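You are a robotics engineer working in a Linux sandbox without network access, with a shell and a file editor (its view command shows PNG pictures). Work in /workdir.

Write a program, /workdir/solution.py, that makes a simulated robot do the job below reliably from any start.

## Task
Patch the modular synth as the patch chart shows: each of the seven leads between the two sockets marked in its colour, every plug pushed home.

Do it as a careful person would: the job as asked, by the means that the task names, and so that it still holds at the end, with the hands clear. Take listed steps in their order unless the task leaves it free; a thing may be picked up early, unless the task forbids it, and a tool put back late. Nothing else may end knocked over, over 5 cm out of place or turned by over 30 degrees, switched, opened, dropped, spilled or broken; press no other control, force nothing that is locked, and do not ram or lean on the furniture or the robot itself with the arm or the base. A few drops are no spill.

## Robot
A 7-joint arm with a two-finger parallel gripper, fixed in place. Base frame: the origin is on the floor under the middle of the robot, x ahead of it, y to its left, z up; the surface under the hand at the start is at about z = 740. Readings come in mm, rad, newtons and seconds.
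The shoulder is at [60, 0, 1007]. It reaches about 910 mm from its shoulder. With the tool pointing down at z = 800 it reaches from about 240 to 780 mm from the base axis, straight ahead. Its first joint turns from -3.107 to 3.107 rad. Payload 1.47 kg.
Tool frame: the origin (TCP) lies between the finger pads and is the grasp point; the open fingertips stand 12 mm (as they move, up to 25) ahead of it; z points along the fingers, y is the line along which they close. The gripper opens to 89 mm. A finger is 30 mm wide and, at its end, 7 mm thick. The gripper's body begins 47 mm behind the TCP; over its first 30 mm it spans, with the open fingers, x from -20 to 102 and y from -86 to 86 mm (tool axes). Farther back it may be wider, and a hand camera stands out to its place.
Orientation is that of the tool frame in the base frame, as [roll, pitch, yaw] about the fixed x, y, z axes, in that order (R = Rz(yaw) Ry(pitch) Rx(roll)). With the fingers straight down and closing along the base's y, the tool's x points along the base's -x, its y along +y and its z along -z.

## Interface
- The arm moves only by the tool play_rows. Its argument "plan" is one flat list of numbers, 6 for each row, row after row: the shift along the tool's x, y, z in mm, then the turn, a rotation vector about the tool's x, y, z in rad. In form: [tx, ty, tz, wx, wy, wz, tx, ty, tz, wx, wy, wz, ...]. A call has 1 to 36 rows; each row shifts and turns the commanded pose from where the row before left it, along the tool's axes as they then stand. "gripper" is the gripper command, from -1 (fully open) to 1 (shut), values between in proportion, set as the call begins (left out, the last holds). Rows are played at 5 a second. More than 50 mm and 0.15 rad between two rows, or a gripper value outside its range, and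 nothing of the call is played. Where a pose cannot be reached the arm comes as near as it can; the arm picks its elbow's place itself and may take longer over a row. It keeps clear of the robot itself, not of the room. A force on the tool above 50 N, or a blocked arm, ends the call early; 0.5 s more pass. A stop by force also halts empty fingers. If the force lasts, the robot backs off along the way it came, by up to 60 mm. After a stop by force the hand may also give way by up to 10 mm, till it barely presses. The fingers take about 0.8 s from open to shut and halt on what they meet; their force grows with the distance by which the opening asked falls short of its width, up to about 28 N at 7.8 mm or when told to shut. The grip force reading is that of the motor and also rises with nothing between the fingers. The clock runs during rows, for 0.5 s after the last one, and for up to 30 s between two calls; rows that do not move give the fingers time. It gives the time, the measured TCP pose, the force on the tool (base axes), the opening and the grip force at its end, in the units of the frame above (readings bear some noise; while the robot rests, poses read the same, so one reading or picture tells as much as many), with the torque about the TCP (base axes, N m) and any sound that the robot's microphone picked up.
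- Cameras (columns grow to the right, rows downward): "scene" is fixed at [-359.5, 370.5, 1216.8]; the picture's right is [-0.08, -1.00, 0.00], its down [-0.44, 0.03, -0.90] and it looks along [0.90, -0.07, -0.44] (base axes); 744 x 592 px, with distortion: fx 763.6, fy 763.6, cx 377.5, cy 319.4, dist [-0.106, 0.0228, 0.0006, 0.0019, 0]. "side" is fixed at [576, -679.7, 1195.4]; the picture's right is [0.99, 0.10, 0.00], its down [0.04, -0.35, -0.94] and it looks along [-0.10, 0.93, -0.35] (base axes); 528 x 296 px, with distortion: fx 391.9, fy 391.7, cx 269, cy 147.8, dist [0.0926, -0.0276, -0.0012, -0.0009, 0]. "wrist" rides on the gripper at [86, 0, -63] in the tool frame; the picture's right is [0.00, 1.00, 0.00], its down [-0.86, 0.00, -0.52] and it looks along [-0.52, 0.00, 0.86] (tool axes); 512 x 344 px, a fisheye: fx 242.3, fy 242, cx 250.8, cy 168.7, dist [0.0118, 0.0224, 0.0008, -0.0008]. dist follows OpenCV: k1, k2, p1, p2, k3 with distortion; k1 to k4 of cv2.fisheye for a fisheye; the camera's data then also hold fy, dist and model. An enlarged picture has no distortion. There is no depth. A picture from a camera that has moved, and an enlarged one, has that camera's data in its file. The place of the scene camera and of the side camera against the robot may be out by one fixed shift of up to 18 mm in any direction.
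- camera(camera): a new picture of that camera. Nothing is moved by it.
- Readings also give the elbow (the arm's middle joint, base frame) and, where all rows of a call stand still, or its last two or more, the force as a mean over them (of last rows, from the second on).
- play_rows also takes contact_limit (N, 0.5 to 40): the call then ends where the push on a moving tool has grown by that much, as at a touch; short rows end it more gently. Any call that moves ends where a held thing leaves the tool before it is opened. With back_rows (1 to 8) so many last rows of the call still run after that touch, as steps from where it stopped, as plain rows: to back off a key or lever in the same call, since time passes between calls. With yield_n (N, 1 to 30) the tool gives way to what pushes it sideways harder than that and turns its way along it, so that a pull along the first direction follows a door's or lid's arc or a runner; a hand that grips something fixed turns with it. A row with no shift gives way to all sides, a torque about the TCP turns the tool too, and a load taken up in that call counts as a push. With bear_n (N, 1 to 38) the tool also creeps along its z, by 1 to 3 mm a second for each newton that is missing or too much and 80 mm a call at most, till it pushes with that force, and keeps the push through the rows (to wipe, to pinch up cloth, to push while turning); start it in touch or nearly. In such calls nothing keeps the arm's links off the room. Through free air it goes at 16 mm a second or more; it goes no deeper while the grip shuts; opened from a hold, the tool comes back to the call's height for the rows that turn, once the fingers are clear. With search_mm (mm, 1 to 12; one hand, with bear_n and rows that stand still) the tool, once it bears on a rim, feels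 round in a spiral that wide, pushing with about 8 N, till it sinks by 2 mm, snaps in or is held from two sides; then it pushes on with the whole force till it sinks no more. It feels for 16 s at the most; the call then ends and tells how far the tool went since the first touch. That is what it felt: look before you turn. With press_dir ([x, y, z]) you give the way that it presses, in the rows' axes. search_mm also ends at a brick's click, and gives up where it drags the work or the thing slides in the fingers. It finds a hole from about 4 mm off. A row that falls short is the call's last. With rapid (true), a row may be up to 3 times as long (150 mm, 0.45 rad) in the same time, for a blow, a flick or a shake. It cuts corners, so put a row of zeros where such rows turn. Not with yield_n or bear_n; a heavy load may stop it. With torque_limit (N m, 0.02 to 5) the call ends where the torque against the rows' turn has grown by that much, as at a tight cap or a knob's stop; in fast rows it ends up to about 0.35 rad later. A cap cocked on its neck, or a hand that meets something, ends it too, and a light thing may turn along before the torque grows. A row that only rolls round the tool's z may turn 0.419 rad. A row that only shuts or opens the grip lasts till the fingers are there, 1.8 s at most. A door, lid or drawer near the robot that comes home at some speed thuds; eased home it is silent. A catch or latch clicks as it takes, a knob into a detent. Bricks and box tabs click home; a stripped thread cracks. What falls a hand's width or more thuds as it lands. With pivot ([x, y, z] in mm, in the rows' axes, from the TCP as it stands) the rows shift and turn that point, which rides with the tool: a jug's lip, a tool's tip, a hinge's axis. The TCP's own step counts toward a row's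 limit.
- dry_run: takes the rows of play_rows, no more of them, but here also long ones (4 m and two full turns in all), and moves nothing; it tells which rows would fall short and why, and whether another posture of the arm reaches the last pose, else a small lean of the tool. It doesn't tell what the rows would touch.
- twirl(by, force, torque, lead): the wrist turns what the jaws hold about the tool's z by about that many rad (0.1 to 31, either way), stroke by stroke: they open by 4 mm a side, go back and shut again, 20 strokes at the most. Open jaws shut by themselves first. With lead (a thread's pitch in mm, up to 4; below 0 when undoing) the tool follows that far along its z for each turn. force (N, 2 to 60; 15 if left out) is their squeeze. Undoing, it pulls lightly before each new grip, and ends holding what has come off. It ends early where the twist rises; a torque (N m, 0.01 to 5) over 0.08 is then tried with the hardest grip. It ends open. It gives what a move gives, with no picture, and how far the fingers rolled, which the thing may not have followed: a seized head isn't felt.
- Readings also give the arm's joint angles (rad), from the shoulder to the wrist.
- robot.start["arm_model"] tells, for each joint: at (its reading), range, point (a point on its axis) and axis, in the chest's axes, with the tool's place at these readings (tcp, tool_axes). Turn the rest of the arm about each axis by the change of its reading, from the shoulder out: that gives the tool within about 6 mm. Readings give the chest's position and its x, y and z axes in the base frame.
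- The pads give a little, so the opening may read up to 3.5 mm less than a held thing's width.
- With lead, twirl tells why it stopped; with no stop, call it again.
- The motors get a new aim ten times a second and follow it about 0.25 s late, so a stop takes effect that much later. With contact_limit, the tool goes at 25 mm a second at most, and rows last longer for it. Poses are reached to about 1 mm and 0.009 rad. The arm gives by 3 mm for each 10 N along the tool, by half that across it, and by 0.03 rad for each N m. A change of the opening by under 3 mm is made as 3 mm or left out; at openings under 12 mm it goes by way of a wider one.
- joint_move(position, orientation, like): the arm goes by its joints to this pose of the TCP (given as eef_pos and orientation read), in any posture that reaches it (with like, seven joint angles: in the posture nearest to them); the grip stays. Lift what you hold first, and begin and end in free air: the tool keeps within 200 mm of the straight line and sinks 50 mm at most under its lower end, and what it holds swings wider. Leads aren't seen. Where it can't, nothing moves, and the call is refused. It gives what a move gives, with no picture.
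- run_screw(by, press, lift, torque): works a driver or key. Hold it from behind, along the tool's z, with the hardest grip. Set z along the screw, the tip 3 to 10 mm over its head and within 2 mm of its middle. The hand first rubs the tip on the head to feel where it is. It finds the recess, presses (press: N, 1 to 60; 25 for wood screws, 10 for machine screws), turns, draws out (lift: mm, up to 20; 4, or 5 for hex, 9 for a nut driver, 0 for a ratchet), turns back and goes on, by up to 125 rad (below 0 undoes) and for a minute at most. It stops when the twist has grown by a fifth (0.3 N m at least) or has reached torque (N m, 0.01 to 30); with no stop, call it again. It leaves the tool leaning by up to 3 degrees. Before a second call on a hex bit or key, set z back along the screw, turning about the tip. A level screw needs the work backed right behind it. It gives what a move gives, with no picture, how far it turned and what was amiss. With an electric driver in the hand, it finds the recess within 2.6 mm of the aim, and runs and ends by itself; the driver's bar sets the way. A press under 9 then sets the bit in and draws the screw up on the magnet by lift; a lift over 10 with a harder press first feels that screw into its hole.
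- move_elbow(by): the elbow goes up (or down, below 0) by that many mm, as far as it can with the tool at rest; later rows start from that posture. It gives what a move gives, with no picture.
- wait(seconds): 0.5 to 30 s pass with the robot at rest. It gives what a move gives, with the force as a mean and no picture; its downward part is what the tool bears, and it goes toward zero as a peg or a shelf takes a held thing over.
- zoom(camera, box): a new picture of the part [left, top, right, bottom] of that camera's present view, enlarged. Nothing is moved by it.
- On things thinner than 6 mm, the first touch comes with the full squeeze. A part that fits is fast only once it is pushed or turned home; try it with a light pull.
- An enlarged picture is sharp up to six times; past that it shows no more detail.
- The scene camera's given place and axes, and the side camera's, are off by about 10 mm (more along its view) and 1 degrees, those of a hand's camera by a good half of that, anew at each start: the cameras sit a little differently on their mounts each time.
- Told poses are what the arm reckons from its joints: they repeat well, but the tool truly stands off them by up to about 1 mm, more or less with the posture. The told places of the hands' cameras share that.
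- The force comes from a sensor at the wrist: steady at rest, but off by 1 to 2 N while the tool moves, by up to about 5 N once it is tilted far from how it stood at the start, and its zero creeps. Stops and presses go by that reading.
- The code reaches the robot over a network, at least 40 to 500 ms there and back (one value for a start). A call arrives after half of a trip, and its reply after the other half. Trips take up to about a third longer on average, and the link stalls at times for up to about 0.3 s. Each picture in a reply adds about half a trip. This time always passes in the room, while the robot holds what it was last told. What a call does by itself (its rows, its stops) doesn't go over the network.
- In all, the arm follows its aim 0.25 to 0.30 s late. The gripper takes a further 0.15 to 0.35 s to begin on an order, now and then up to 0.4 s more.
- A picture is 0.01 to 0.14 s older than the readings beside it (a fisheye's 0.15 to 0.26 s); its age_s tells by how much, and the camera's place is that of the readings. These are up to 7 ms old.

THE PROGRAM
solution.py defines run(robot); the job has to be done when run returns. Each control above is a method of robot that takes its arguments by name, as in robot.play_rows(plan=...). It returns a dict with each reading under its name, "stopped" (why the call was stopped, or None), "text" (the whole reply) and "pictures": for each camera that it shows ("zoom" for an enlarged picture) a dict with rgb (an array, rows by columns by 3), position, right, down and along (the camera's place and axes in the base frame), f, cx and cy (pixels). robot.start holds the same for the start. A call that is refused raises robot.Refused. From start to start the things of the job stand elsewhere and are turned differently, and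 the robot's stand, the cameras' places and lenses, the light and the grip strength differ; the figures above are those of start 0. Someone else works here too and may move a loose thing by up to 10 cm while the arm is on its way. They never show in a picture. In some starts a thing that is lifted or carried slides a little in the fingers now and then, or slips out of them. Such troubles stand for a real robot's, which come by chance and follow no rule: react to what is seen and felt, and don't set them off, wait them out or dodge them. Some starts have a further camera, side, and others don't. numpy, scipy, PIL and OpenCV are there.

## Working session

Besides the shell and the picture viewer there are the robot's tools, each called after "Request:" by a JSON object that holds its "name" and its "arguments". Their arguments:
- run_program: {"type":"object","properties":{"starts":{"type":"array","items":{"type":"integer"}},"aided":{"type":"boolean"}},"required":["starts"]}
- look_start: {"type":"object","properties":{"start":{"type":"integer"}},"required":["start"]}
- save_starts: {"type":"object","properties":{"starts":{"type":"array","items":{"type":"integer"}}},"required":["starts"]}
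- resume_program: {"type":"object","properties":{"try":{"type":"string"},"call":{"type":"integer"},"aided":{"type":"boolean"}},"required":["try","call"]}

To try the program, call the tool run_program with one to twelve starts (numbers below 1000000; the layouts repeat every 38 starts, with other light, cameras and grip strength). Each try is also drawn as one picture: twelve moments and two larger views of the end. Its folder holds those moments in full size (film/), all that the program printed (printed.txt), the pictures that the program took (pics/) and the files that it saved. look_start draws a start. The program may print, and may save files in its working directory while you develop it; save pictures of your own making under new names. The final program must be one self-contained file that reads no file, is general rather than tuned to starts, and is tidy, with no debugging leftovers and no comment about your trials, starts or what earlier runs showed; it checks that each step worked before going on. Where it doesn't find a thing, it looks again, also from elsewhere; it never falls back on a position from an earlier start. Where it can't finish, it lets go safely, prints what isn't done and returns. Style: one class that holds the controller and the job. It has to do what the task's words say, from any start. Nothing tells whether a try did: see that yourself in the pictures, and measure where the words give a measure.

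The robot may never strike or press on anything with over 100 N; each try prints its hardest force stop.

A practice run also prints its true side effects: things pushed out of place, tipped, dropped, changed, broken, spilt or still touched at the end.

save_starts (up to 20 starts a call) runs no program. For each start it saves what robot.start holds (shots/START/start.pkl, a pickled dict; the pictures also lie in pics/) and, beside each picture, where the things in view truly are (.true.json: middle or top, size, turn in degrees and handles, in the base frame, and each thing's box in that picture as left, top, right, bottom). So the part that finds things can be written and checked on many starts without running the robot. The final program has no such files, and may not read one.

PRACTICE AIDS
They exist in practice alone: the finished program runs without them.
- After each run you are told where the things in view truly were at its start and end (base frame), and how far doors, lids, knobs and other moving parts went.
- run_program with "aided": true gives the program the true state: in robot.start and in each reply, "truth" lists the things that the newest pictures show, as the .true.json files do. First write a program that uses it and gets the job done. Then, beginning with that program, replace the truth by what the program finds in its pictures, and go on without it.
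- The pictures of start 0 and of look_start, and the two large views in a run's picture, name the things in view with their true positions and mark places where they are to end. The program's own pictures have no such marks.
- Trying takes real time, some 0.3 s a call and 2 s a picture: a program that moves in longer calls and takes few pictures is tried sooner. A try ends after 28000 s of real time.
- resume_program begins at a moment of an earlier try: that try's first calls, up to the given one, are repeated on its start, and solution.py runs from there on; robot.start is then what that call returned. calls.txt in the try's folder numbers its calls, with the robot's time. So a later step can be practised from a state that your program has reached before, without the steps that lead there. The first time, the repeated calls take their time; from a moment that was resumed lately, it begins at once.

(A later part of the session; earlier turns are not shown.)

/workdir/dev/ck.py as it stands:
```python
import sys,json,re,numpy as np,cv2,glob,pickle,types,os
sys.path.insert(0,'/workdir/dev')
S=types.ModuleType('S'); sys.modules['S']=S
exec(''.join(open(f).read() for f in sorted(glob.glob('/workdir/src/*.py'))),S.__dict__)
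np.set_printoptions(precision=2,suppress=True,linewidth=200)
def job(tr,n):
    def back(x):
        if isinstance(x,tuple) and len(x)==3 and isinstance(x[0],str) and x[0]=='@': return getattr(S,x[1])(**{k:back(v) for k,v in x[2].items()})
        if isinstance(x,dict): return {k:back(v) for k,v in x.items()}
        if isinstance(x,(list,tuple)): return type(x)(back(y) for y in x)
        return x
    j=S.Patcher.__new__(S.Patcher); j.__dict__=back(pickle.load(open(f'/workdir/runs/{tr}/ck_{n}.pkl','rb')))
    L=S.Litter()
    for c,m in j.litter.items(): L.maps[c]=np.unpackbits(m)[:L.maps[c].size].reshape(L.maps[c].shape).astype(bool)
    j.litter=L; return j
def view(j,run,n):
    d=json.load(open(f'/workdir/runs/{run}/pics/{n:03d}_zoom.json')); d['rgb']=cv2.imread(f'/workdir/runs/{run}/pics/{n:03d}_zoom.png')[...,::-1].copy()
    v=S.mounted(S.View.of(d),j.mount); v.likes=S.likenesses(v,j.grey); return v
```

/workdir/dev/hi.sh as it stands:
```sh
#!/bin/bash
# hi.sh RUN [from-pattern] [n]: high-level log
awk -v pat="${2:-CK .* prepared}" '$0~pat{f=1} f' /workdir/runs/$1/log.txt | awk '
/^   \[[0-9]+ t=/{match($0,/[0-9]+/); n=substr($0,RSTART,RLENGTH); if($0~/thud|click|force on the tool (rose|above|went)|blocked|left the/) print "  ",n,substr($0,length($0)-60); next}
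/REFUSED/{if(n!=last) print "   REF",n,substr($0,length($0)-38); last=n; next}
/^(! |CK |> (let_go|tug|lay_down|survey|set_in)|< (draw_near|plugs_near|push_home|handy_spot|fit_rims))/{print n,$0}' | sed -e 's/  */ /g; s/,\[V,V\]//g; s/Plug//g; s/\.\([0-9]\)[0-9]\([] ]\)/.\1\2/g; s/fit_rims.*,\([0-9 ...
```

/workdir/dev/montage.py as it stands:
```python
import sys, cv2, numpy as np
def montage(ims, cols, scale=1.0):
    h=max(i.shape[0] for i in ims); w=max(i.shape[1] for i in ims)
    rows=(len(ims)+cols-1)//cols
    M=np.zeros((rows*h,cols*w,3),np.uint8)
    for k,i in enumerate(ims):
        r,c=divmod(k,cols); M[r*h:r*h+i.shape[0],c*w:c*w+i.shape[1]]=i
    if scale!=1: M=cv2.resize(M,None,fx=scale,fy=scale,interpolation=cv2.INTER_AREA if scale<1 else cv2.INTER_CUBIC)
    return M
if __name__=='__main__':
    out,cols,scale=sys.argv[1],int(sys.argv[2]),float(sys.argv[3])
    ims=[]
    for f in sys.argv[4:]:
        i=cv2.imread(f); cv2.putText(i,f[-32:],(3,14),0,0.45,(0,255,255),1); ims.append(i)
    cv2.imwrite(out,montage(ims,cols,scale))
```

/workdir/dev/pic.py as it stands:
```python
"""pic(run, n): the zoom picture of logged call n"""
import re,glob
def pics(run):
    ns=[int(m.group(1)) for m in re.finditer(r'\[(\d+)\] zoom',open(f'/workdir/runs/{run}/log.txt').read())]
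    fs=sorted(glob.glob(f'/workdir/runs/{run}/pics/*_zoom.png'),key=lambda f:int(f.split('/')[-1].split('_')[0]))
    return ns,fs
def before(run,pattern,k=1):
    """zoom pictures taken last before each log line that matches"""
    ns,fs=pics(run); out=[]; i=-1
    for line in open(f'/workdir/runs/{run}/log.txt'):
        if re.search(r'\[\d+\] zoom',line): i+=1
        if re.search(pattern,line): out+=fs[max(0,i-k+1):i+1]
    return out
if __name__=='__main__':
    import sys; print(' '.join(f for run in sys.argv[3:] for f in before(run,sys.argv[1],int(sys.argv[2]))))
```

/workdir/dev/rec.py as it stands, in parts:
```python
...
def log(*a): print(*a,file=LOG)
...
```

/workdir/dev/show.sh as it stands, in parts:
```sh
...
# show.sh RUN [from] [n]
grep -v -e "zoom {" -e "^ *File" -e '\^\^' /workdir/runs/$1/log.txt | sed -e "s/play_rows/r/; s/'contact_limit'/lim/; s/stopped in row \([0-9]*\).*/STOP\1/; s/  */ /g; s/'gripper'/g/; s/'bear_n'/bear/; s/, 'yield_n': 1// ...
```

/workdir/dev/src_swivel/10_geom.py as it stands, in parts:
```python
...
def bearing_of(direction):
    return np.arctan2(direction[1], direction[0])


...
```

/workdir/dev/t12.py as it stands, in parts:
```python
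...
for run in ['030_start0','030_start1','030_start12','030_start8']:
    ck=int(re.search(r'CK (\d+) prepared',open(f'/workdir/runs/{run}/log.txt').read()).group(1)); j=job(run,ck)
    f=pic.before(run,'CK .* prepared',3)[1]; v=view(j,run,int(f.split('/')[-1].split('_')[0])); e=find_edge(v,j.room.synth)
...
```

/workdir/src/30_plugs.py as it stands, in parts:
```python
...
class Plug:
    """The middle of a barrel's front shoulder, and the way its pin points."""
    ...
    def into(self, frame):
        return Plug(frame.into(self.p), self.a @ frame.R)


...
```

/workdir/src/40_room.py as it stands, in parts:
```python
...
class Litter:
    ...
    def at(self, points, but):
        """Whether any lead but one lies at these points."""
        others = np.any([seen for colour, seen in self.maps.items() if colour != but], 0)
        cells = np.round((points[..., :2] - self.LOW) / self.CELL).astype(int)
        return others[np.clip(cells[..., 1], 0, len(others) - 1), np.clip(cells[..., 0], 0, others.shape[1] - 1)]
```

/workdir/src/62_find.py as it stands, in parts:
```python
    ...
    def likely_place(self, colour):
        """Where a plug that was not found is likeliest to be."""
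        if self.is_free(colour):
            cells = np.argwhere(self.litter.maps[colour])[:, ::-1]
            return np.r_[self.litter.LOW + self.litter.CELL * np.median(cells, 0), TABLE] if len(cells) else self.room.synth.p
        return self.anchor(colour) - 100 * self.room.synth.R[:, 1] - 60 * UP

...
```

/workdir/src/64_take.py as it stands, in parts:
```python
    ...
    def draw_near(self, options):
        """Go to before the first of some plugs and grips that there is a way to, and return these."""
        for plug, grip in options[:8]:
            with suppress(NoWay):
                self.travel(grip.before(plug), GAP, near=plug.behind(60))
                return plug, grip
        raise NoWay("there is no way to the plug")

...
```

View /tmp/m.png

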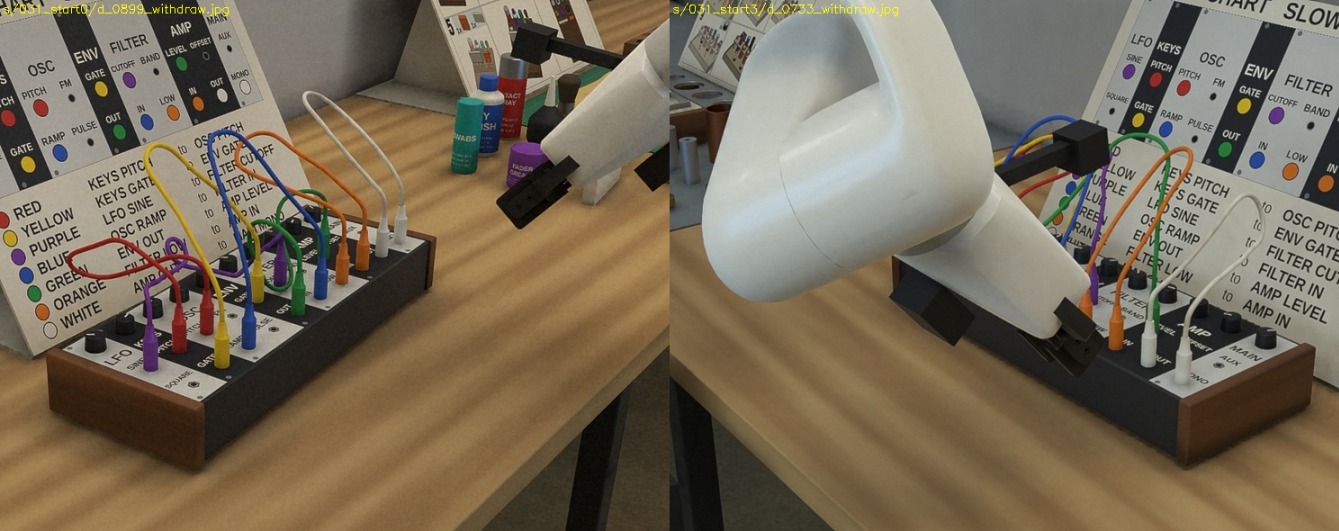

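```bash
cd /workdir && cat > dev/at.sh <<'E'
#!/bin/bash
# at.sh RUN from to : log between call numbers
awk -v a=$2 -v b=$3 '/^   \[[0-9]+/{match($0,/[0-9]+/); n=substr($0,RSTART,RLENGTH)+0} n>=a && n<=b' /workdir/runs/$1/log.txt | grep -v -e "zoom {" -e "^ *File" -e '\^\^' -e '^< fit_' -e '^> check' -e '^< locate' -e '^> draw_near' | sed -e "s/play_rows/r/; s/joint_move 0/jm/; s/'contact_limit'/lim/; s/stopped in row \([0-9]*\).*/STOP\1/; s/  */ /g; s/'gripper'/g/; s/'bear_n'/bear/; s/, 'yield_n': [0-9]*//; s/, / /g; s/ t=[0-9.]*//" | { if [ -z "$Q" ]; then sed -e 's/ q=\[[^]]*\]//'; else cat; fi; } | cut -c1-150
E
bash dev/at.sh 031_start1 128 142; bash dev/at.sh 031_start1 178 184;  bash dev/at.sh 031_start1 334 342; bash dev/at.sh 031_start1 90 99
```

```text
 [128] r 4 p=[464.0 435.9 851.2] F=[0.3 0.2 -0.3] w=10.6 
< bring [[1,0],0.78]
> set_in purple [1,0] 0.78
< check_held True held Plug([-14.85 -0.13 29.17],[-0.96 0.02 0.29])
 [130] r 3 p=[465.1 435.4 839.5] F=[-0.1 0.2 -0.3] w=10.6 
> find_socket [1,0]
< find_socket [481.65 451.49 792.98]
< check_held True held Plug([-14.78 -0.17 29.06],[-0.96 0.02 0.29])
 [133] r 3 p=[463.6 434.3 831.4] F=[-0.2 0.1 -0.2] w=10.6 
 [134] r 3 p=[463.9 435.3 830.4] F=[0.1 -0.2 0.2] w=10.6 
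 [135] r 3 p=[464.0 434.4 830.4] F=[0.1 -0.2 -0.2] w=10.6 
 [136] r 8 {lim: 3.0} p=[463.9 434.0 822.8] F=[0.1 -0.1 0.2] w=10.6 
 [137] r 10 {lim: 10} p=[464.8 435.6 816.5] F=[1.1 0.8 4.9] w=10.3 
< check_held True held Plug([-14.63 -0.43 29.47],[-0.95 0.01 0.32])
< set_in [481.65 451.49 792.98]
> push_home [481.65 451.49 792.98] 11.76
 [139] r 3 {g: 0.6} p=[464.7 435.6 816.5] F=[-0.1 0.1 0.2] w=18.2 
 [140] r 3 p=[470.7 441.0 838.2] F=[0.1 0.1 0.0] w=18.2 
 [141] r 3 p=[470.6 442.2 841.6] F=[0.0 0.0 -0.3] w=18.2 
 [142] r 2 {g: 1.0} p=[470.5 442.3 841.5] F=[-0.1 0.3 -0.4] w=10.3 
! push_home Failed: the plug did not stay in its socket
! plug_in Failed: the plug did not stay in its socket
> let_go purple
> release
 [178] r 8 {lim: 3.0} p=[464.4 436.3 826.5] F=[0.0 -0.1 0.3] w=10.3 
 [179] r 9 {lim: 10} p=[465.0 436.5 820.3] F=[-2.9 -1.5 4.7] w=10.3 
< check_held True held Plug([-12.5 -0.9 32.03],[-0.88 -0.02 0.48])
< set_in [481.47 451.73 792.98]
> push_home [481.47 451.73 792.98] 11.77
 [181] r 3 {g: 0.6} p=[464.9 436.5 820.3] F=[0.1 0.1 0.2] w=18.2 
 [182] r 3 p=[473.0 444.4 842.1] F=[0.3 0.2 0.4] w=18.2 
 [183] r 3 p=[473.1 445.1 843.8] F=[0.1 -0.1 0.2] w=18.2 
 [184] r 2 {g: 1.0} p=[473.2 445.0 843.8] F=[0.6 -0.3 0.4] w=10.3 
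! push_home Failed: the plug did not stay in its socket
! plug_in Failed: the plug did not stay in its socket
> let_go purple
> release
 [334] r 3 p=[514.0 385.8 835.1] F=[0.3 -0.6 0.1] w=10.3 
 [335] r 3 p=[514.0 386.7 834.2] F=[0.1 -0.2 -0.2] w=9.9 
 [336] r 8 {lim: 3.0} p=[513.7 386.6 827.0] F=[0.0 -0.1 0.1] w=9.9 
 [337] r 10 {lim: 10} p=[515.1 387.4 820.4] F=[0.7 0.3 5.5] w=9.9 
< check_held True held Plug([-16.17 -0.77 29.89],[-0.93 -0. 0.37])
< set_in [530.39 401.79 792.98]
> push_home [530.39 401.79 792.98] 11.56
 [339] r 3 {g: 0.6} p=[515.1 387.4 820.4] F=[-0.1 -0.6 0.0] w=17.9 
 [340] r 3 p=[519.2 392.4 839.8] F=[0.7 0.1 0.2] w=18.2 
 [341] r 3 p=[520.5 393.6 843.0] F=[0.0 -0.3 -0.2] w=18.2 
 [342] r 2 {g: 1.0} p=[520.4 393.7 843.0] F=[0.0 0.1 -0.1] w=10.3 
! push_home Failed: the plug did not stay in its socket
! plug_in Failed: the plug did not stay in its socket
> let_go red
> release
 [90] r 10 {lim: 10} p=[587.5 311.2 816.2] F=[-2.8 -1.8 9.8] w=10.3 
< check_held True held Plug([-13.85 -0.65 27.36],[-0.97 -0.01 0.26])
< set_in [604.54 327.09 792.98]
> push_home [604.54 327.09 792.98] 9.89
 [92] r 3 {g: 0.6} p=[587.5 311.2 816.2] F=[0.0 0.2 0.4] w=17.9 
 [93] r 3 p=[592.3 317.1 838.2] F=[0.4 -0.2 -0.1] w=17.9 
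 [94] r 3 p=[592.9 316.8 843.1] F=[-0.2 0.2 0.1] w=17.9 
 [95] r 2 {g: 1.0} p=[593.0 316.8 843.0] F=[0.3 -0.2 0.0] w=6.8 
 [96] r 6 {bear: 14} p=[594.3 317.8 842.1] F=[-2.1 -1.7 14.7] w=6.8 
 [97] r 6 {bear: 22} p=[594.5 318.1 841.4] F=[-2.4 -1.8 21.5] w=6.8 
 [98] r 6 {bear: 30} p=[594.8 318.3 838.5] F=[-4.4 -3.1 29.3] w=7.2 
 [99] r 6 {bear: 38} p=[593.7 317.9 833.5] F=[-4.6 -4.1 36.5] w=7.2 snap 
```

```bash
cd /workdir && bash dev/hi.sh 031_start2 'CK .* purple' 60; python3 dev/montage.py /tmp/m.png 4 0.55 $(ls runs/031_start2/d_* | tail -n +4) $(python3 dev/pic.py 'no socket is seen' 2 031_start2 | tr ' ' '\n' | sort -u)
```

```text
 CK 131 purple
139 < plugs_near [[([464.4 117.7 745.3],[-0.1 -0.9 0. ])],[([507.8 111.1 745.2],[-0.1 -0.9 0. ])]]
142 < draw_near [([464.4 117.7 745.3],[-0.1 -0.9 0. ]),Grip(75,-1,28,0)]
   rims 1.0
164 > set_in red [1,1] 0.40
   rims 1.6 1.5 1.1
183 < push_home True
194 < plugs_near [[([ 410.6 -131.7 744.6],[-0.1 -0.9 -0. ])]]
194 > tug red [415.7 -96.1 744.6]
221 < plugs_near [[([ 417.7 -107.8 746.4],[-0.0 -0.9 0.0])]]
221 > tug red [421.1 -72.1 744.6]
 REF 227 ng [-0.4 -0.8 0.2 2.8 0.2 0.9 2.5]
248 < plugs_near [[([417.4 -62.4 745.1],[-0.0 -0.9 -0.1])]]
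248 > tug red [417.9 -27.1 751.9]
 REF 254 ng [-0.6 -0.9 0.4 2.8 0.4 1. 2.5]
275 < plugs_near []
275 > survey [[0,-120],[-290,-10],[290,-10]]
 278 w=21.5 q=[-0.4, -0.2, -0.0, 2.0, -0.0, 1.6, -2.2] pop, thud 
292 < plugs_near [[([316.9 -63.9 798.9],[-0.8 -0.4 -0.1])],[([ 404.8 -111.6 796.0],[-0.9 -0.1 -0.0])]]
294 < draw_near [([316.9 -63.9 798.9],[-0.8 -0.4 -0.1]),Grip(75,-1,28,-15)]
301 ! close_on Failed: the fingers did not close on the red plug's barrel
301 ! grasp Failed: the fingers did not close on the red plug's barrel
301 ! take Failed: the fingers did not close on the red plug's barrel
301 ! plug_in Failed: the fingers did not close on the red plug's barrel
301 > let_go red
309 < plugs_near [[([318.0 -65.5 797.8],[-0.8 -0.5 0. ])],[([ 404.6 -112.8 797.8],[-0.9 -0.1 0. ])]]
311 < draw_near [([318.0 -65.5 797.8],[-0.8 -0.5 0. ]),Grip(75,-1,28,-15)]
   rims 1.3
 REF 323 ng [-0.4 -0.8 0.5 3.1 -0.5 0.2 -0.6]
 REF 325 ng [-1.5 0.9 0.5 3.1 -0.9 -1.3 -1.1]
 REF 326 ng [-1.5 1.3 0.6 3.1 -0.9 -1.5 -1.2]
330 > set_in red [1,2] 0.06
   rims 1.6
334 ! find_socket Failed: no socket is seen
334 ! set_in Failed: no socket is seen
334 ! plug_in Failed: no socket is seen
334 > let_go red
334 > lay_down red
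334 < handy_spot ([ 307.7 -128.5 745.2],[-0.9 -0.3 0. ])
337 ! lay_down Failed: there is no clear way
347 < plugs_near [[([ 424.0 -102.7 797.6],[-0.9 -0.1 0.0])],[([379.7 -53.4 798.4],[-0.7 -0.6 -0.1])]]
349 < draw_near [([379.7 -53.4 798.4],[-0.7 -0.6 -0.1]),Grip(75,-1,28,15)]
   rims 1.1
365 > set_in red [1,2] 0.23
   rims 1.6
367 ! find_socket Failed: no socket is seen
367 ! set_in Failed: no socket is seen
367 ! plug_in Failed: no socket is seen
367 > let_go red
367 > lay_down red
367 < handy_spot ([530.7 184.2 745.2],[0.1 0.9 0. ])
380 CK 381 red
```

View /tmp/m.png

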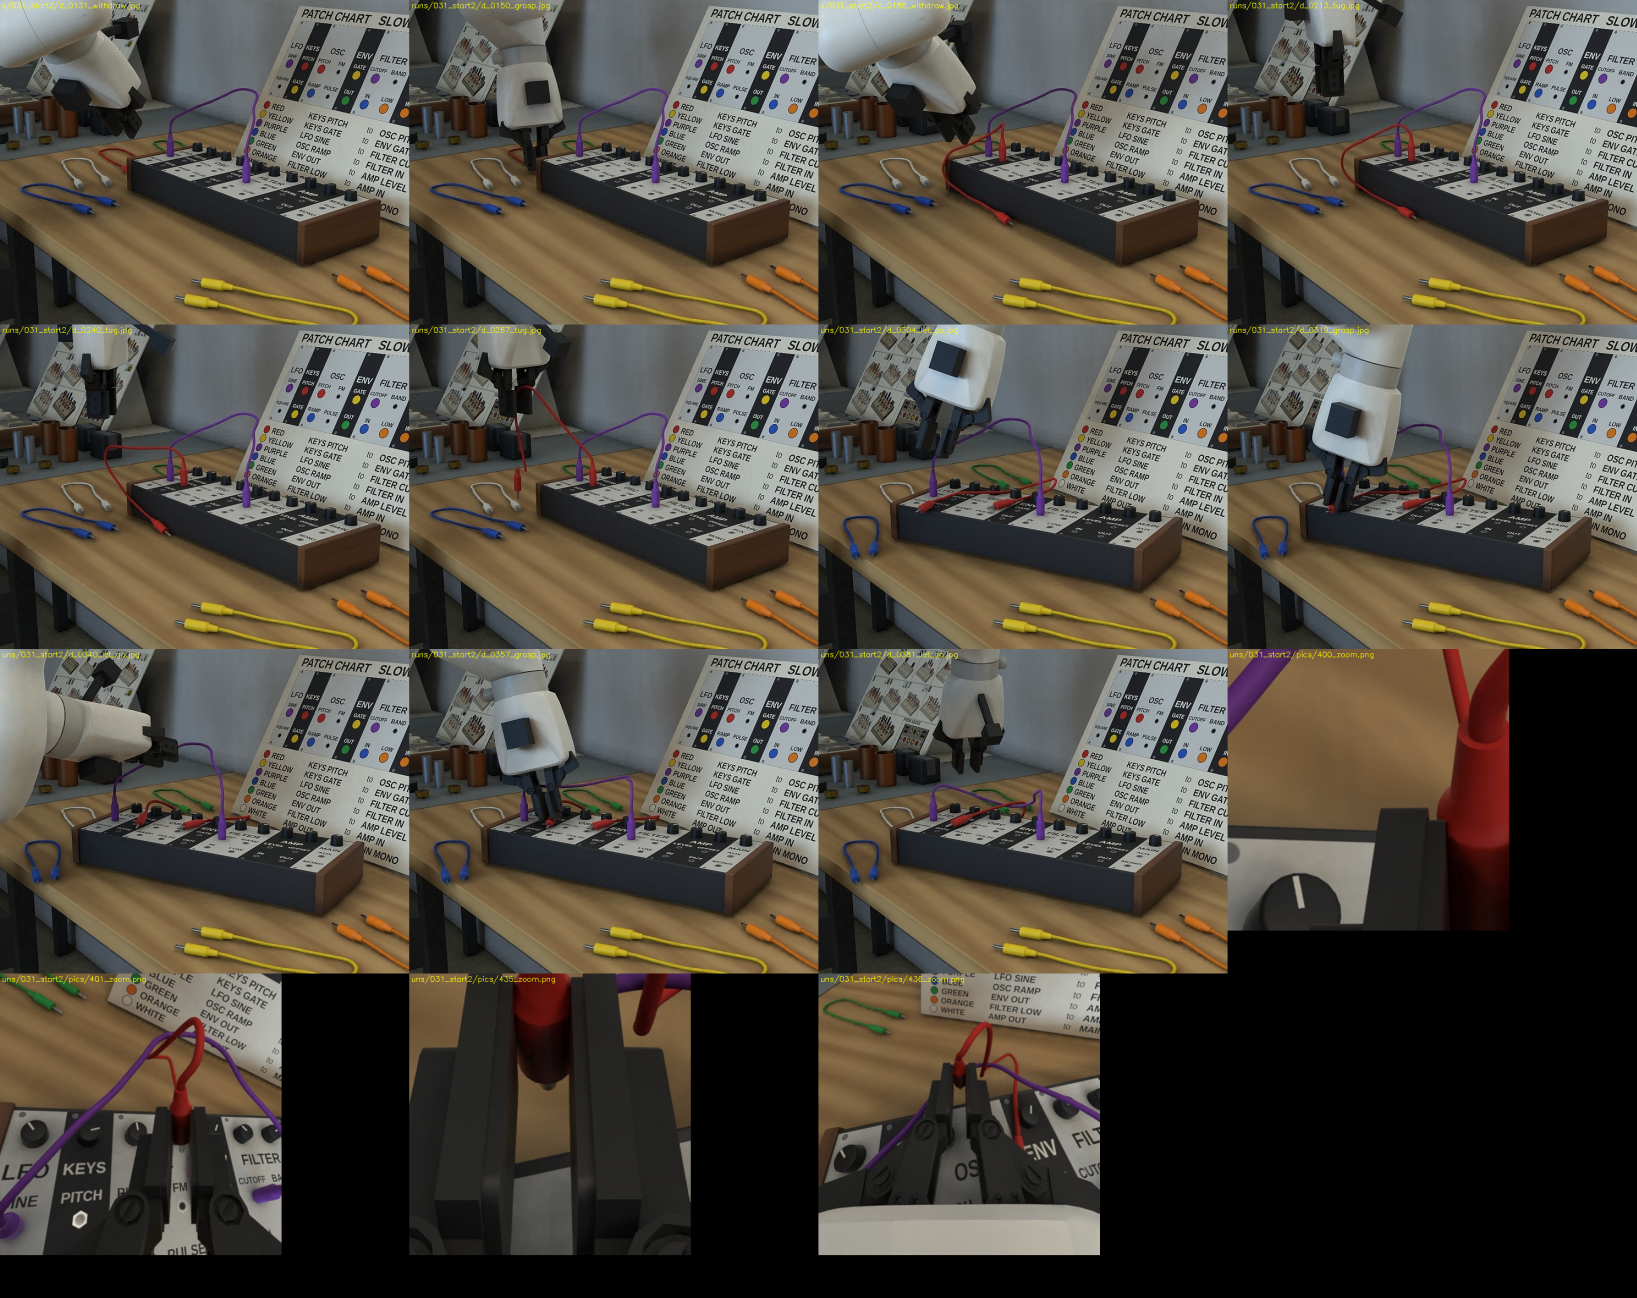

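```bash
cd /workdir/dev && cat > t13.py <<'E'
from ck import *
from S import *
num=r'[-\d. e]+'
def arr(s): return np.array(s.split(),float)
for run in sorted(glob.glob(f'/workdir/runs/{sys.argv[1]}_*')):
    run=run.split('/')[-1]; txt=open(f'/workdir/runs/{run}/log.txt').read()
    ck=int(re.search(r'CK (\d+) prepared',txt).group(1)); j=job(run,ck); sy=j.room.synth
    for m in re.finditer(rf'> lay_out (\w+ )?\[({num})\] \[({num})\]',txt):
        land,pl=sy.into(arr(m.group(2))),sy.into(arr(m.group(3))); rest=txt[m.end():]
        b=re.search(r'> set_in (\w+) \[(\d),(\d)\] (\S+)',rest)
        if not b: continue
        w=rest.find('> withdraw'); f=re.search(rf'< plugs_near \[(\[Plug\(\[({num})\],\[({num})\])?',rest[w:])
        if w<0 or not f: continue
        way=np.sign(land[0]-pl[0]); nxt=re.search(r'> tug|< draw_near.*(Grip\(.*\))',rest[w:])
        s=f'{run[4:]:8}{b.group(1):7}{"fb"[int(b.group(2))]}{b.group(3)} way{way:+.0f} head{np.degrees(float(b.group(4))-bearing_of(sy.R[:,1]))*way:+4.0f} '
        if f.group(1):
            x=Plug(arr(f.group(2)),arr(f.group(3))).into(sy); s+=f'X du{(x.p[0]-pl[0])*way:+5.0f} v{x.p[1]:+5.0f} dir{np.degrees(np.arctan2(x.a[0]*way,-x.a[1])):+5.0f} pitch{x.a[2]:+.1f} '
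        else: s+='not found '
        print(s,nxt.group(1) or 'TUG')
E
python3 t13.py 031 | sort -k2,2
```

```text
start0  blue   f5 way-1 head  +0 X du +133 v -106 dir  +26 pitch-0.5  Grip(75,-1,28,0)
start3  blue   f5 way-1 head  +0 X du +121 v -102 dir  +24 pitch-0.6  Grip(75,-1,28,15)
start5  blue   f2 way+1 head +10 X du  +93 v  -47 dir  +91 pitch+0.0  TUG
start0  green  f4 way+1 head  -0 X du +140 v -108 dir  +42 pitch-0.5  Grip(75,-1,28,0)
start3  green  f4 way+1 head  -0 X du  +89 v -129 dir   +8 pitch-0.5  Grip(75,-1,28,0)
start5  green  f4 way+1 head  -0 X du +119 v -105 dir  +42 pitch-0.5  Grip(75,-1,28,-15)
start8  green  f4 way+1 head  +0 X du +143 v  -71 dir  +81 pitch+0.0  TUG
start0  orange f7 way-1 head  +0 X du +147 v -121 dir  +49 pitch-0.4  Grip(75,-1,28,0)
start3  orange f7 way-1 head  +0 X du +137 v -111 dir  +51 pitch-0.5  Grip(75,-1,28,0)
start0  purple b5 way-1 head  +0 not found  TUG
start1  purple b5 way-1 head  -0 X du +112 v -115 dir  +12 pitch-0.5  Grip(75,-1,28,0)
start2  purple b5 way-1 head  -0 X du  +90 v  -99 dir   +2 pitch-0.7  Grip(75,-1,28,-15)
start3  purple b5 way-1 head +10 X du   +1 v -100 dir  -38 pitch-0.6  Grip(75,-1,28,0)
start5  purple b5 way-1 head  +0 X du +116 v -100 dir  +12 pitch-0.6  Grip(75,-1,28,-35)
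start8  purple b5 way-1 head  -0 X du +145 v -114 dir  +22 pitch-0.5  Grip(68,-1,28,15)
start0  red    b1 way+1 head +10 X du +107 v -109 dir  +32 pitch-0.5  Grip(75,-1,28,0)
start1  red    b1 way+1 head  +0 X du +128 v -103 dir  +20 pitch-0.6  Grip(75,-1,28,0)
start2  red    b1 way+1 head +20 X du +111 v  -57 dir  +79 pitch+0.0  TUG
start3  red    b1 way+1 head +10 X du +114 v  -99 dir  +18 pitch-0.6  Grip(75,-1,28,0)
start5  red    b1 way+1 head +20 X du  +57 v -100 dir   -2 pitch-0.6  Grip(75,-1,28,-15)
start8  red    b1 way+1 head +10 X du  +70 v  -99 dir   -0 pitch-0.7  Grip(75,-1,28,-15)
start0  white  f8 way+1 head  -0 X du +125 v  -86 dir  +22 pitch-0.1  Grip(75,-1,28,0)
start3  white  f8 way+1 head  -0 X du +118 v  -65 dir  +31 pitch-0.0  Grip(75,-1,28,0)
start0  yellow b4 way-1 head  +0 X du  +69 v  -91 dir  +12 pitch-0.7  Grip(75,-1,28,0)
start3  yellow b4 way-1 head  +0 X du +122 v -137 dir  +26 pitch-0.3  Grip(75,-1,28,8)
start5  yellow b4 way-1 head  +0 X du  +88 v -136 dir   +6 pitch-0.3  Grip(75,-1,28,0)
start8  yellow b4 way-1 head  -0 X du +109 v -148 dir   +4 pitch-0.2  Grip(68,-1,28,-35)
start12 purple b5 way-1 head  +0 X du +131 v  -98 dir  +11 pitch-0.6  Grip(75,-1,28,-35)
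start12 purple b5 way-1 head  +0 X du +131 v  -98 dir  +11 pitch-0.6  Grip(75,-1,28,-35)
start14 purple b5 way-1 head  -0 X du  +67 v -111 dir   -6 pitch-0.5  Grip(75,-1,28,-15)
start14 red    b1 way+1 head +20 X du  +35 v -116 dir   +8 pitch-0.6  Grip(75,-1,28,-35)
start14 yellow b4 way-1 head -10 X du   +6 v  -29 dir  -57 pitch-0.3  Grip(75,-1,28,-15)
```

```bash
cd /workdir && for s in 0 5 8; do ls runs/031_start$s/d_* | tr '\n' ' ' | sed 's/runs[^ ]*d_//g'; echo; done; bash dev/hi.sh 031_start0 'CK .* prepared' 40 | grep -v rims; bash dev/hi.sh 031_start5 'CK .* green' 40 | grep -v rims
```

```text
0053_grasp.jpg 0090_withdraw.jpg 0154_let_go.jpg 0227_let_go.jpg 0261_tug.jpg 0276_grasp.jpg 0307_withdraw.jpg 0328_grasp.jpg 0361_withdraw.jpg 0378_grasp.jpg 0404_withdraw.jpg 0422_grasp.jpg 0455_withdraw.jpg 0472_grasp.jpg 0502_withdraw.jpg 0521_grasp.jpg 0558_withdraw.jpg 0574_grasp.jpg 0604_withdraw.jpg 0623_grasp.jpg 0656_withdraw.jpg 0672_grasp.jpg 0700_withdraw.jpg 0717_grasp.jpg 0750_withdraw.jpg 0766_grasp.jpg 0794_withdraw.jpg 0814_grasp.jpg 0851_withdraw.jpg 0868_grasp.jpg 0899_withdraw.jpg 
0049_grasp.jpg 0082_withdraw.jpg 0099_grasp.jpg 0130_withdraw.jpg 0149_grasp.jpg 0185_withdraw.jpg 0202_grasp.jpg 0232_withdraw.jpg 0250_grasp.jpg 0285_withdraw.jpg 0303_let_go.jpg 0317_grasp.jpg 0350_withdraw.jpg 0369_grasp.jpg 0405_withdraw.jpg 0421_grasp.jpg 0447_withdraw.jpg 0465_grasp.jpg 0499_withdraw.jpg 0521_let_go.jpg 0539_let_go.jpg 0563_tug.jpg 0590_tug.jpg 0619_tug.jpg 0647_tug.jpg 0650_let_go.jpg 
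0049_grasp.jpg 0084_withdraw.jpg 0102_grasp.jpg 0132_withdraw.jpg 0153_grasp.jpg 0188_withdraw.jpg 0205_grasp.jpg 0234_withdraw.jpg 0252_grasp.jpg 0286_withdraw.jpg 0303_grasp.jpg 0333_withdraw.jpg 0352_grasp.jpg 0386_withdraw.jpg 0408_let_go.jpg 0426_let_go.jpg 0444_let_go.jpg 
 CK 37 prepared
42 < plugs_near [[([768.9 95.4 745.2],[-0.4 0.8 -0. ])],[([730.4 73.7 745.3],[-0.4 0.8 -0. ])]]
45 < draw_near [([730.4 73.7 745.3],[-0.4 0.8 -0. ]),Grip(75,-1,28,0)]
 REF 64 ng [-0.2 0.4 0.1 2.8 -0.9 -1.1 -0.2]
67 > set_in purple [1,5] 0.85
87 < push_home True
100 < plugs_near []
100 > survey [[0,-120],[-290,-10],[290,-10]]
119 < plugs_near []
128 < plugs_near []
128 > survey [[-170,30],[170,30],[-250,-170],[250,-170]]
141 > tug purple [461.5 155.0 769.1]
150 ! tug Failed: the purple lead cannot be reached
150 ! take Failed: the purple lead cannot be reached
150 ! plug_in Failed: the purple lead cannot be reached
150 > let_go purple
163 < plugs_near []
163 > survey [[0,-120],[-290,-10],[290,-10]]
182 < plugs_near []
192 < plugs_near []
192 > survey [[-170,30],[170,30],[-250,-170],[250,-170]]
214 < plugs_near []
214 > tug purple [461.5 155.0 769.1]
223 ! tug Failed: the purple lead cannot be reached
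223 ! take Failed: the purple lead cannot be reached
223 ! plug_in Failed: the purple lead cannot be reached
223 > let_go purple
235 < plugs_near []
242 < plugs_near [[([548.6 202.3 796.2],[ 0.4 -0.9 -0.0])]]
242 > tug purple [533.8 235.1 796.7]
266 < plugs_near [[([563.9 165.3 799.0],[ 0.4 -0.8 -0.0])]]
269 < draw_near [([563.9 165.3 799.0],[ 0.4 -0.8 -0.0]),Grip(79,-1,28,0)]
285 > set_in purple [1,0] 1.03
303 < push_home True
306 CK 307 purple
317 < plugs_near [[([370.7 441.5 745.2],[ 0.6 -0.7 -0.0])],[([337.9 412.1 745.2],[ 0.6 -0.7 -0. ])]]
 CK 447 green
455 < plugs_near [[([389.0 -56.3 745.1],[-0.2 -0.9 -0. ])],[([347.6 -43.3 745.3],[-0.2 -0.9 -0. ])]]
457 < draw_near [([347.6 -43.3 745.3],[-0.2 -0.9 -0. ]),Grip(75,-1,28,0)]
 REF 475 ng [-1.3 0.7 0.3 3. -1.1 -1.4 -0.6]
477 > set_in blue [0,2] 0.19
496 < push_home True
 REF 501 ng [-0.3 -1.3 0.3 3.1 -0.6 0.7 1.6]
508 < plugs_near [[([ 423.8 -157.8 746. ],[ 0.0 -1. 0.0])]]
508 > tug blue [ 422.6 -121.8 744.7]
517 ! tug Failed: the blue lead cannot be reached
517 ! take Failed: the blue lead cannot be reached
517 ! plug_in Failed: the blue lead cannot be reached
517 > let_go blue
526 < plugs_near [[([ 424.2 -157.7 745.2],[ 0.0 -1. -0.0])]]
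526 > tug blue [ 422.4 -121.8 745.5]
535 ! tug Failed: the blue lead cannot be reached
535 ! take Failed: the blue lead cannot be reached
535 ! plug_in Failed: the blue lead cannot be reached
535 > let_go blue
 REF 538 ng [-0.4 -0.8 -0. 2.8 0. 0.9 -2.1]
 REF 541 ng [-0.4 -0.8 0. 2.9 0. 0.8 -0.1]
544 < plugs_near [[([ 424.0 -159.6 745.3],[ 0.0 -1. 0.0])]]
544 > tug blue [ 422.4 -123.6 745.0]
568 < plugs_near [[([ 421.0 -131.8 744.8],[-0.1 -0.9 -0. ])]]
568 > tug blue [425.7 -96.1 744.8]
 REF 592 ng [-0.5 -0.8 0.4 2.8 0.3 1.2 2.5]
 REF 595 ng [-0.5 -0.8 0.4 2.8 0.3 1.2 2.5]
598 < plugs_near [[([ 415.0 -138.2 745.1],[-0.2 -0.9 -0.0])]]
598 > tug blue [ 424.6 -103.5 746.0]
627 < plugs_near [[([ 402.6 -122.9 769.2],[-0.6 -0.2 0.7])]]
627 > tug blue [ 425.0 -113.7 742.6]
646 ! take Failed: the blue plug could not be taken
646 ! plug_in Failed: the blue plug could not be taken
646 > let_go blue
649 CK 650 blue
```

```bash
cd /workdir && python3 dev/montage.py /tmp/m.png 3 0.62 runs/031_start0/d_0090* runs/031_start0/d_0154* runs/031_start0/d_0261* runs/031_start5/d_0499* runs/031_start5/d_0563* runs/031_start5/d_0650* runs/031_start8/d_0386* runs/031_start8/d_0444* runs/031_start14/$(ls runs/031_start14 | grep withdraw | tail -1)
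```

```text
(no output)
```

View /tmp/m.png

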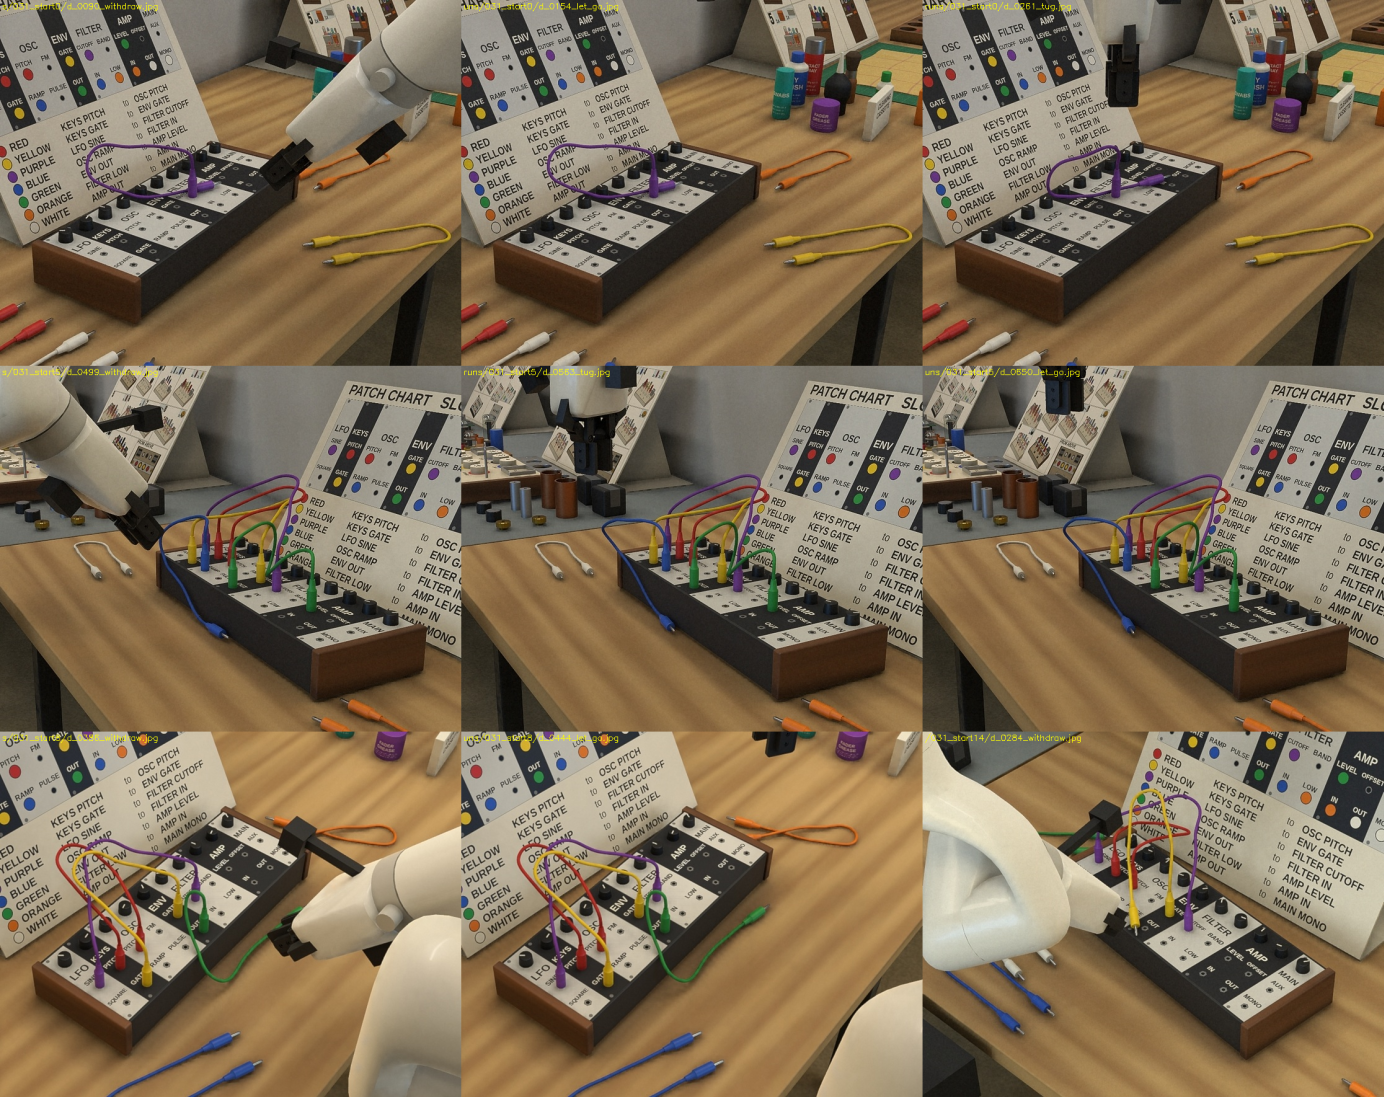

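```bash
cd /workdir && Q=1 bash dev/at.sh 031_start0 54 67 | sed 's/F=.*q=/q=/'; echo; Q=1 bash dev/at.sh 031_start1 71 81 | sed 's/F=.*q=/q=/' ; echo;  bash dev/hi.sh 031_start12 'CK .* prepared' 40 | grep -v rims; bash dev/hi.sh 031_start14 'CK .* red' 40 | grep -v rims
```

```text
 [54] r 2 p=[743.0 48.8 822.8] q=[-0.0 1.2 0.1 0.5 0.2 1.6 1.0] 
< check_held True held Plug([-14.35 0.3 29.32],[-0.96 -0.01 0.29])
> approach_to [1,5]
< approach_to [0.85,[-0.12 0.8 0.19 2.5 -0.76 -1.28 -0.23]]
> lay_out [305.28 157.65 740.17] [527.31 230.41 793.17] [[ 0.64 0.75 -0.17]
 [ 0.73 -0.66 -0.19]
 [-0.26 0. -0.97]]
> hoist
 [56] jm p=[633.5 46.5 1075.3] q=[0.1 0.4 -0.0 1.1 0.0 1.6 1.1] 
 [57] jm p=[619.5 46.1 1109.9] q=[0.1 0.3 -0.0 1.2 0.0 1.6 1.1] 
 [58] jm p=[604.8 -37.9 1110.9] q=[-0.1 0.3 -0.0 1.3 0.0 1.6 1.0] 
 [59] jm p=[401.4 101.5 1109.4] q=[0.3 -0.2 -0.0 1.8 -0.1 1.8 0.1] 
 [60] jm p=[310.7 164.5 1108.7] q=[0.6 -0.4 0.0 2.0 -0.0 1.8 -0.2] 
 [61] jm p=[333.3 172.0 998.9] q=[0.6 -0.3 0.0 2.2 -0.1 1.5 -0.2] 
 [62] jm p=[399.9 193.8 933.8] q=[0.6 -0.0 0.0 2.1 -0.1 1.3 -0.3] 
 [63] jm p=[447.4 140.2 902.6] q=[0.5 0.1 -0.1 2.1 -0.1 1.2 -0.4] 
 [64] jm p=[457.4 152.3 890.4] q=[0.2 -0.2 0.1 2.7 -0.5 0.2 -0.3] 
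 [65] joint_move REFUSED it found no way there; nothing [-0.2 0.4 0.1 2.8 -0.9 -1.1 -0.2]
 [65] joint_move REFUSED it found no way there; nothing [-0.2 0.4 0.1 2.8 -0.9 -1.2 -0.2]
 [65] joint_move REFUSED it found no way there; nothing [-0.2 0.3 0.1 2.8 -0.9 -1. -0.2]
 [65] joint_move REFUSED it found no way there; nothing [-0.3 0.5 0.2 2.7 -0.9 -1.2 -0.2]
 [65] joint_move REFUSED it found no way there; nothing [-0.2 0.2 0.1 2.8 -0.8 -0.9 -0.2]
 [65] r 7 p=[467.9 163.4 877.3] q=[1.9 -0.7 -2.0 2.9 -0.5 -0.7 -0.9] 
 [66] jm p=[471.4 167.4 874.3] q=[-0.3 0.6 0.2 2.7 -0.9 -1.3 -0.2] 
 [67] r 4 p=[511.0 212.5 851.5] q=[-0.2 0.7 0.3 2.6 -0.8 -1.2 -0.2] 
< bring [[1,5],0.85]
> set_in purple [1,5] 0.85

 [71] r 2 p=[623.6 110.7 822.1] q=[0.1 0.7 0.1 1.5 0.2 1.2 0.7] 
< check_held True held Plug([-14.28 -0.17 27.94],[-0.96 -0. 0.27])
> approach_to [1,5]
< approach_to [0.78,[ 0.36 0.89 -0.01 2.16 -0.44 -1.22 0.04]]
> lay_out [371.98 265.56 739.98] [605.31 327.56 792.98] [[ 0.69 0.7 -0.18]
 [ 0.68 -0.71 -0.18]
 [-0.26 0. -0.97]]
> hoist
 [73] jm p=[609.7 113.0 1109.5] q=[0.2 0.3 0.0 1.2 -0.0 1.6 0.9] 
 [74] jm p=[376.9 272.4 1108.3] q=[0.7 0.0 0.1 1.6 -0.0 1.8 -0.1] 
 [75] jm p=[401.0 279.1 997.4] q=[0.6 0.1 0.1 1.8 -0.0 1.5 -0.1] 
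 [76] jm p=[470.8 297.1 932.5] q=[0.6 0.4 0.1 1.6 -0.1 1.4 -0.1] 
 [77] jm p=[518.1 243.3 900.8] q=[0.5 0.4 0.0 1.6 -0.1 1.3 -0.2] 
 [78] jm p=[530.3 257.2 886.9] q=[0.5 0.1 -0.0 2.4 -0.3 0.2 -0.1] 
 [79] jm p=[542.6 268.0 874.4] q=[0.3 0.6 0.0 2.5 -0.5 -1.2 -0.0] 
 [80] jm p=[544.5 270.4 873.5] q=[0.3 0.7 0.0 2.4 -0.5 -1.3 0.0] 
 [81] r 4 p=[587.8 311.3 849.4] q=[0.3 0.8 0.1 2.2 -0.4 -1.2 0.0] 
< bring [[1,5],0.78]
> set_in purple [1,5] 0.78

 CK 37 prepared
42 < plugs_near [[([ 473.4 -377.1 745.2],[-0.0 1. -0. ])],[([ 517.5 -373.9 745.1],[-0.0 1. 0. ])]]
44 < draw_near [([ 473.4 -377.1 745.2],[-0.0 1. -0. ]),Grip(75,-1,28,0)]
61 ! bring Failed: there is no way to the socket
61 ! plug_in Failed: there is no way to the socket
61 > let_go purple
61 > lay_down purple
61 < handy_spot ([ 280.8 -322.1 745.6],[-0.7 0.6 0. ])
72 < plugs_near [[([ 276.3 -325.7 745.2],[-0.8 0.4 -0. ])],[([ 283.1 -237.6 745.1],[-0.7 0.5 -0.3])]]
74 < draw_near [([ 276.3 -325.7 745.2],[-0.8 0.4 -0. ]),Grip(75,-1,28,0)]
 REF 91 ng [-0.6 -0.7 0.3 3. -0.4 0.5 -0.4]
95 > set_in purple [1,5] -0.06
115 < push_home True
 REF 117 ng [-1.3 -0.9 -0.2 2.9 -1.7 -1. 0.9]
 REF 119 ng [-1.1 -1.3 -0.3 3.1 -1.7 -0.7 1.1]
 REF 120 ng [-0.4 -1.2 0.3 2.7 -0.5 1.1 1.8]
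127 < plugs_near [[([318.6 -30.7 748.3],[-0.7 0.2 -0.5])]]
130 < draw_near [([318.6 -30.7 748.3],[-0.7 0.2 -0.5]),Grip(75,-1,28,-35)]
142 ! bring Failed: there is no way to the socket
142 ! plug_in Failed: there is no way to the socket
142 > let_go purple
142 > lay_down purple
142 < handy_spot ([298.5 -2.6 745.6],[-0.7 0.6 0. ])
155 < plugs_near [[([299.7 -3.4 744.8],[-0.7 0.4 -0.4 ])]]
157 < draw_near [([299.7 -3.4 744.8],[-0.7 0.4 -0.4 ]),Grip(75,-1,28,15)]
168 ! bring Failed: there is no way to the socket
168 ! plug_in Failed: there is no way to the socket
168 > let_go purple
168 > lay_down purple
168 < handy_spot ([297.4 -22.5 745.6],[-0.7 0.6 0. ])
175 CK 176 purple
 CK 232 red
 REF 233 ng [-0.7 -1.1 0.3 3. -0.9 0.5 1.6]
240 < plugs_near [[([ 256.2 -285.1 745.3 ],[-0.0 1. 0.0])],[([ 212.1 -286.1 745.3],[-0.0 1. 0.0])]]
242 < draw_near [([ 212.1 -286.1 745.3],[-0.0 1. 0.0]),Grip(75,-1,28,0)]
 REF 259 ng [-0.5 -1. 0.3 3. -0.5 0.7 -0.4]
 REF 260 ng [-0.5 -1.1 0.2 3.1 -0.7 0.4 -0.4]
 REF 261 ng [-0.9 -1.1 -0. 3.1 -1.3 -0.3 -0.4]
 REF 262 ng [-1.5 0.6 0.2 2.9 -1.3 -1.3 -0.4]
265 > set_in yellow [1,4] 0.05
281 < push_home True
 REF 283 ng [-1.3 -0.7 -0.1 2.9 -1.8 -0.9 0.8]
295 < plugs_near [[([ 400.0 -153.5 797.9],[-0.6 -0.7 -0.2])]]
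297 < draw_near [([ 400.0 -153.5 797.9],[-0.6 -0.7 -0.2]),Grip(75,-1,28,-15)]
 REF 310 ng [-0.7 -1. -0.2 3.1 -1.5 -0.6 -0.2]
 REF 311 ng [-0.9 0.2 -0.1 2.9 -1.4 -1.4 -0.1]
311 ! bring Failed: there is no way to the socket
311 ! plug_in Failed: there is no way to the socket
311 > let_go yellow
311 > lay_down yellow
311 < handy_spot ([ 257.5 -239.7 745.5],[-0.9 -0.3 0. ])
326 < plugs_near [[([ 306.5 -212.9 744.9],[ 0.0 -0.9 -0.2])]]
329 < draw_near [([ 306.5 -212.9 744.9],[ 0.0 -0.9 -0.2]),Grip(75,-1,28,0)]
341 ! bring Failed: there is no way to the socket
341 ! plug_in Failed: there is no way to the socket
341 > let_go yellow
341 > lay_down yellow
341 < handy_spot ([ 257.5 -239.7 745.5],[-0.9 -0.3 0. ])
355 < plugs_near [[([ 281.5 -234.7 744.9],[-0.3 -0.8 -0.2])]]
358 < draw_near [([ 281.5 -234.7 744.9],[-0.3 -0.8 -0.2]),Grip(75,-1,28,0)]
 REF 372 ng [-0.6 -1.1 -0.3 3.1 -1.5 -0.5 -0.2]
 REF 373 ng [-0.9 0.2 -0.1 2.9 -1.4 -1.3 -0. ]
373 ! bring Failed: there is no way to the socket
373 ! plug_in Failed: there is no way to the socket
373 > let_go yellow
373 > lay_down yellow
```

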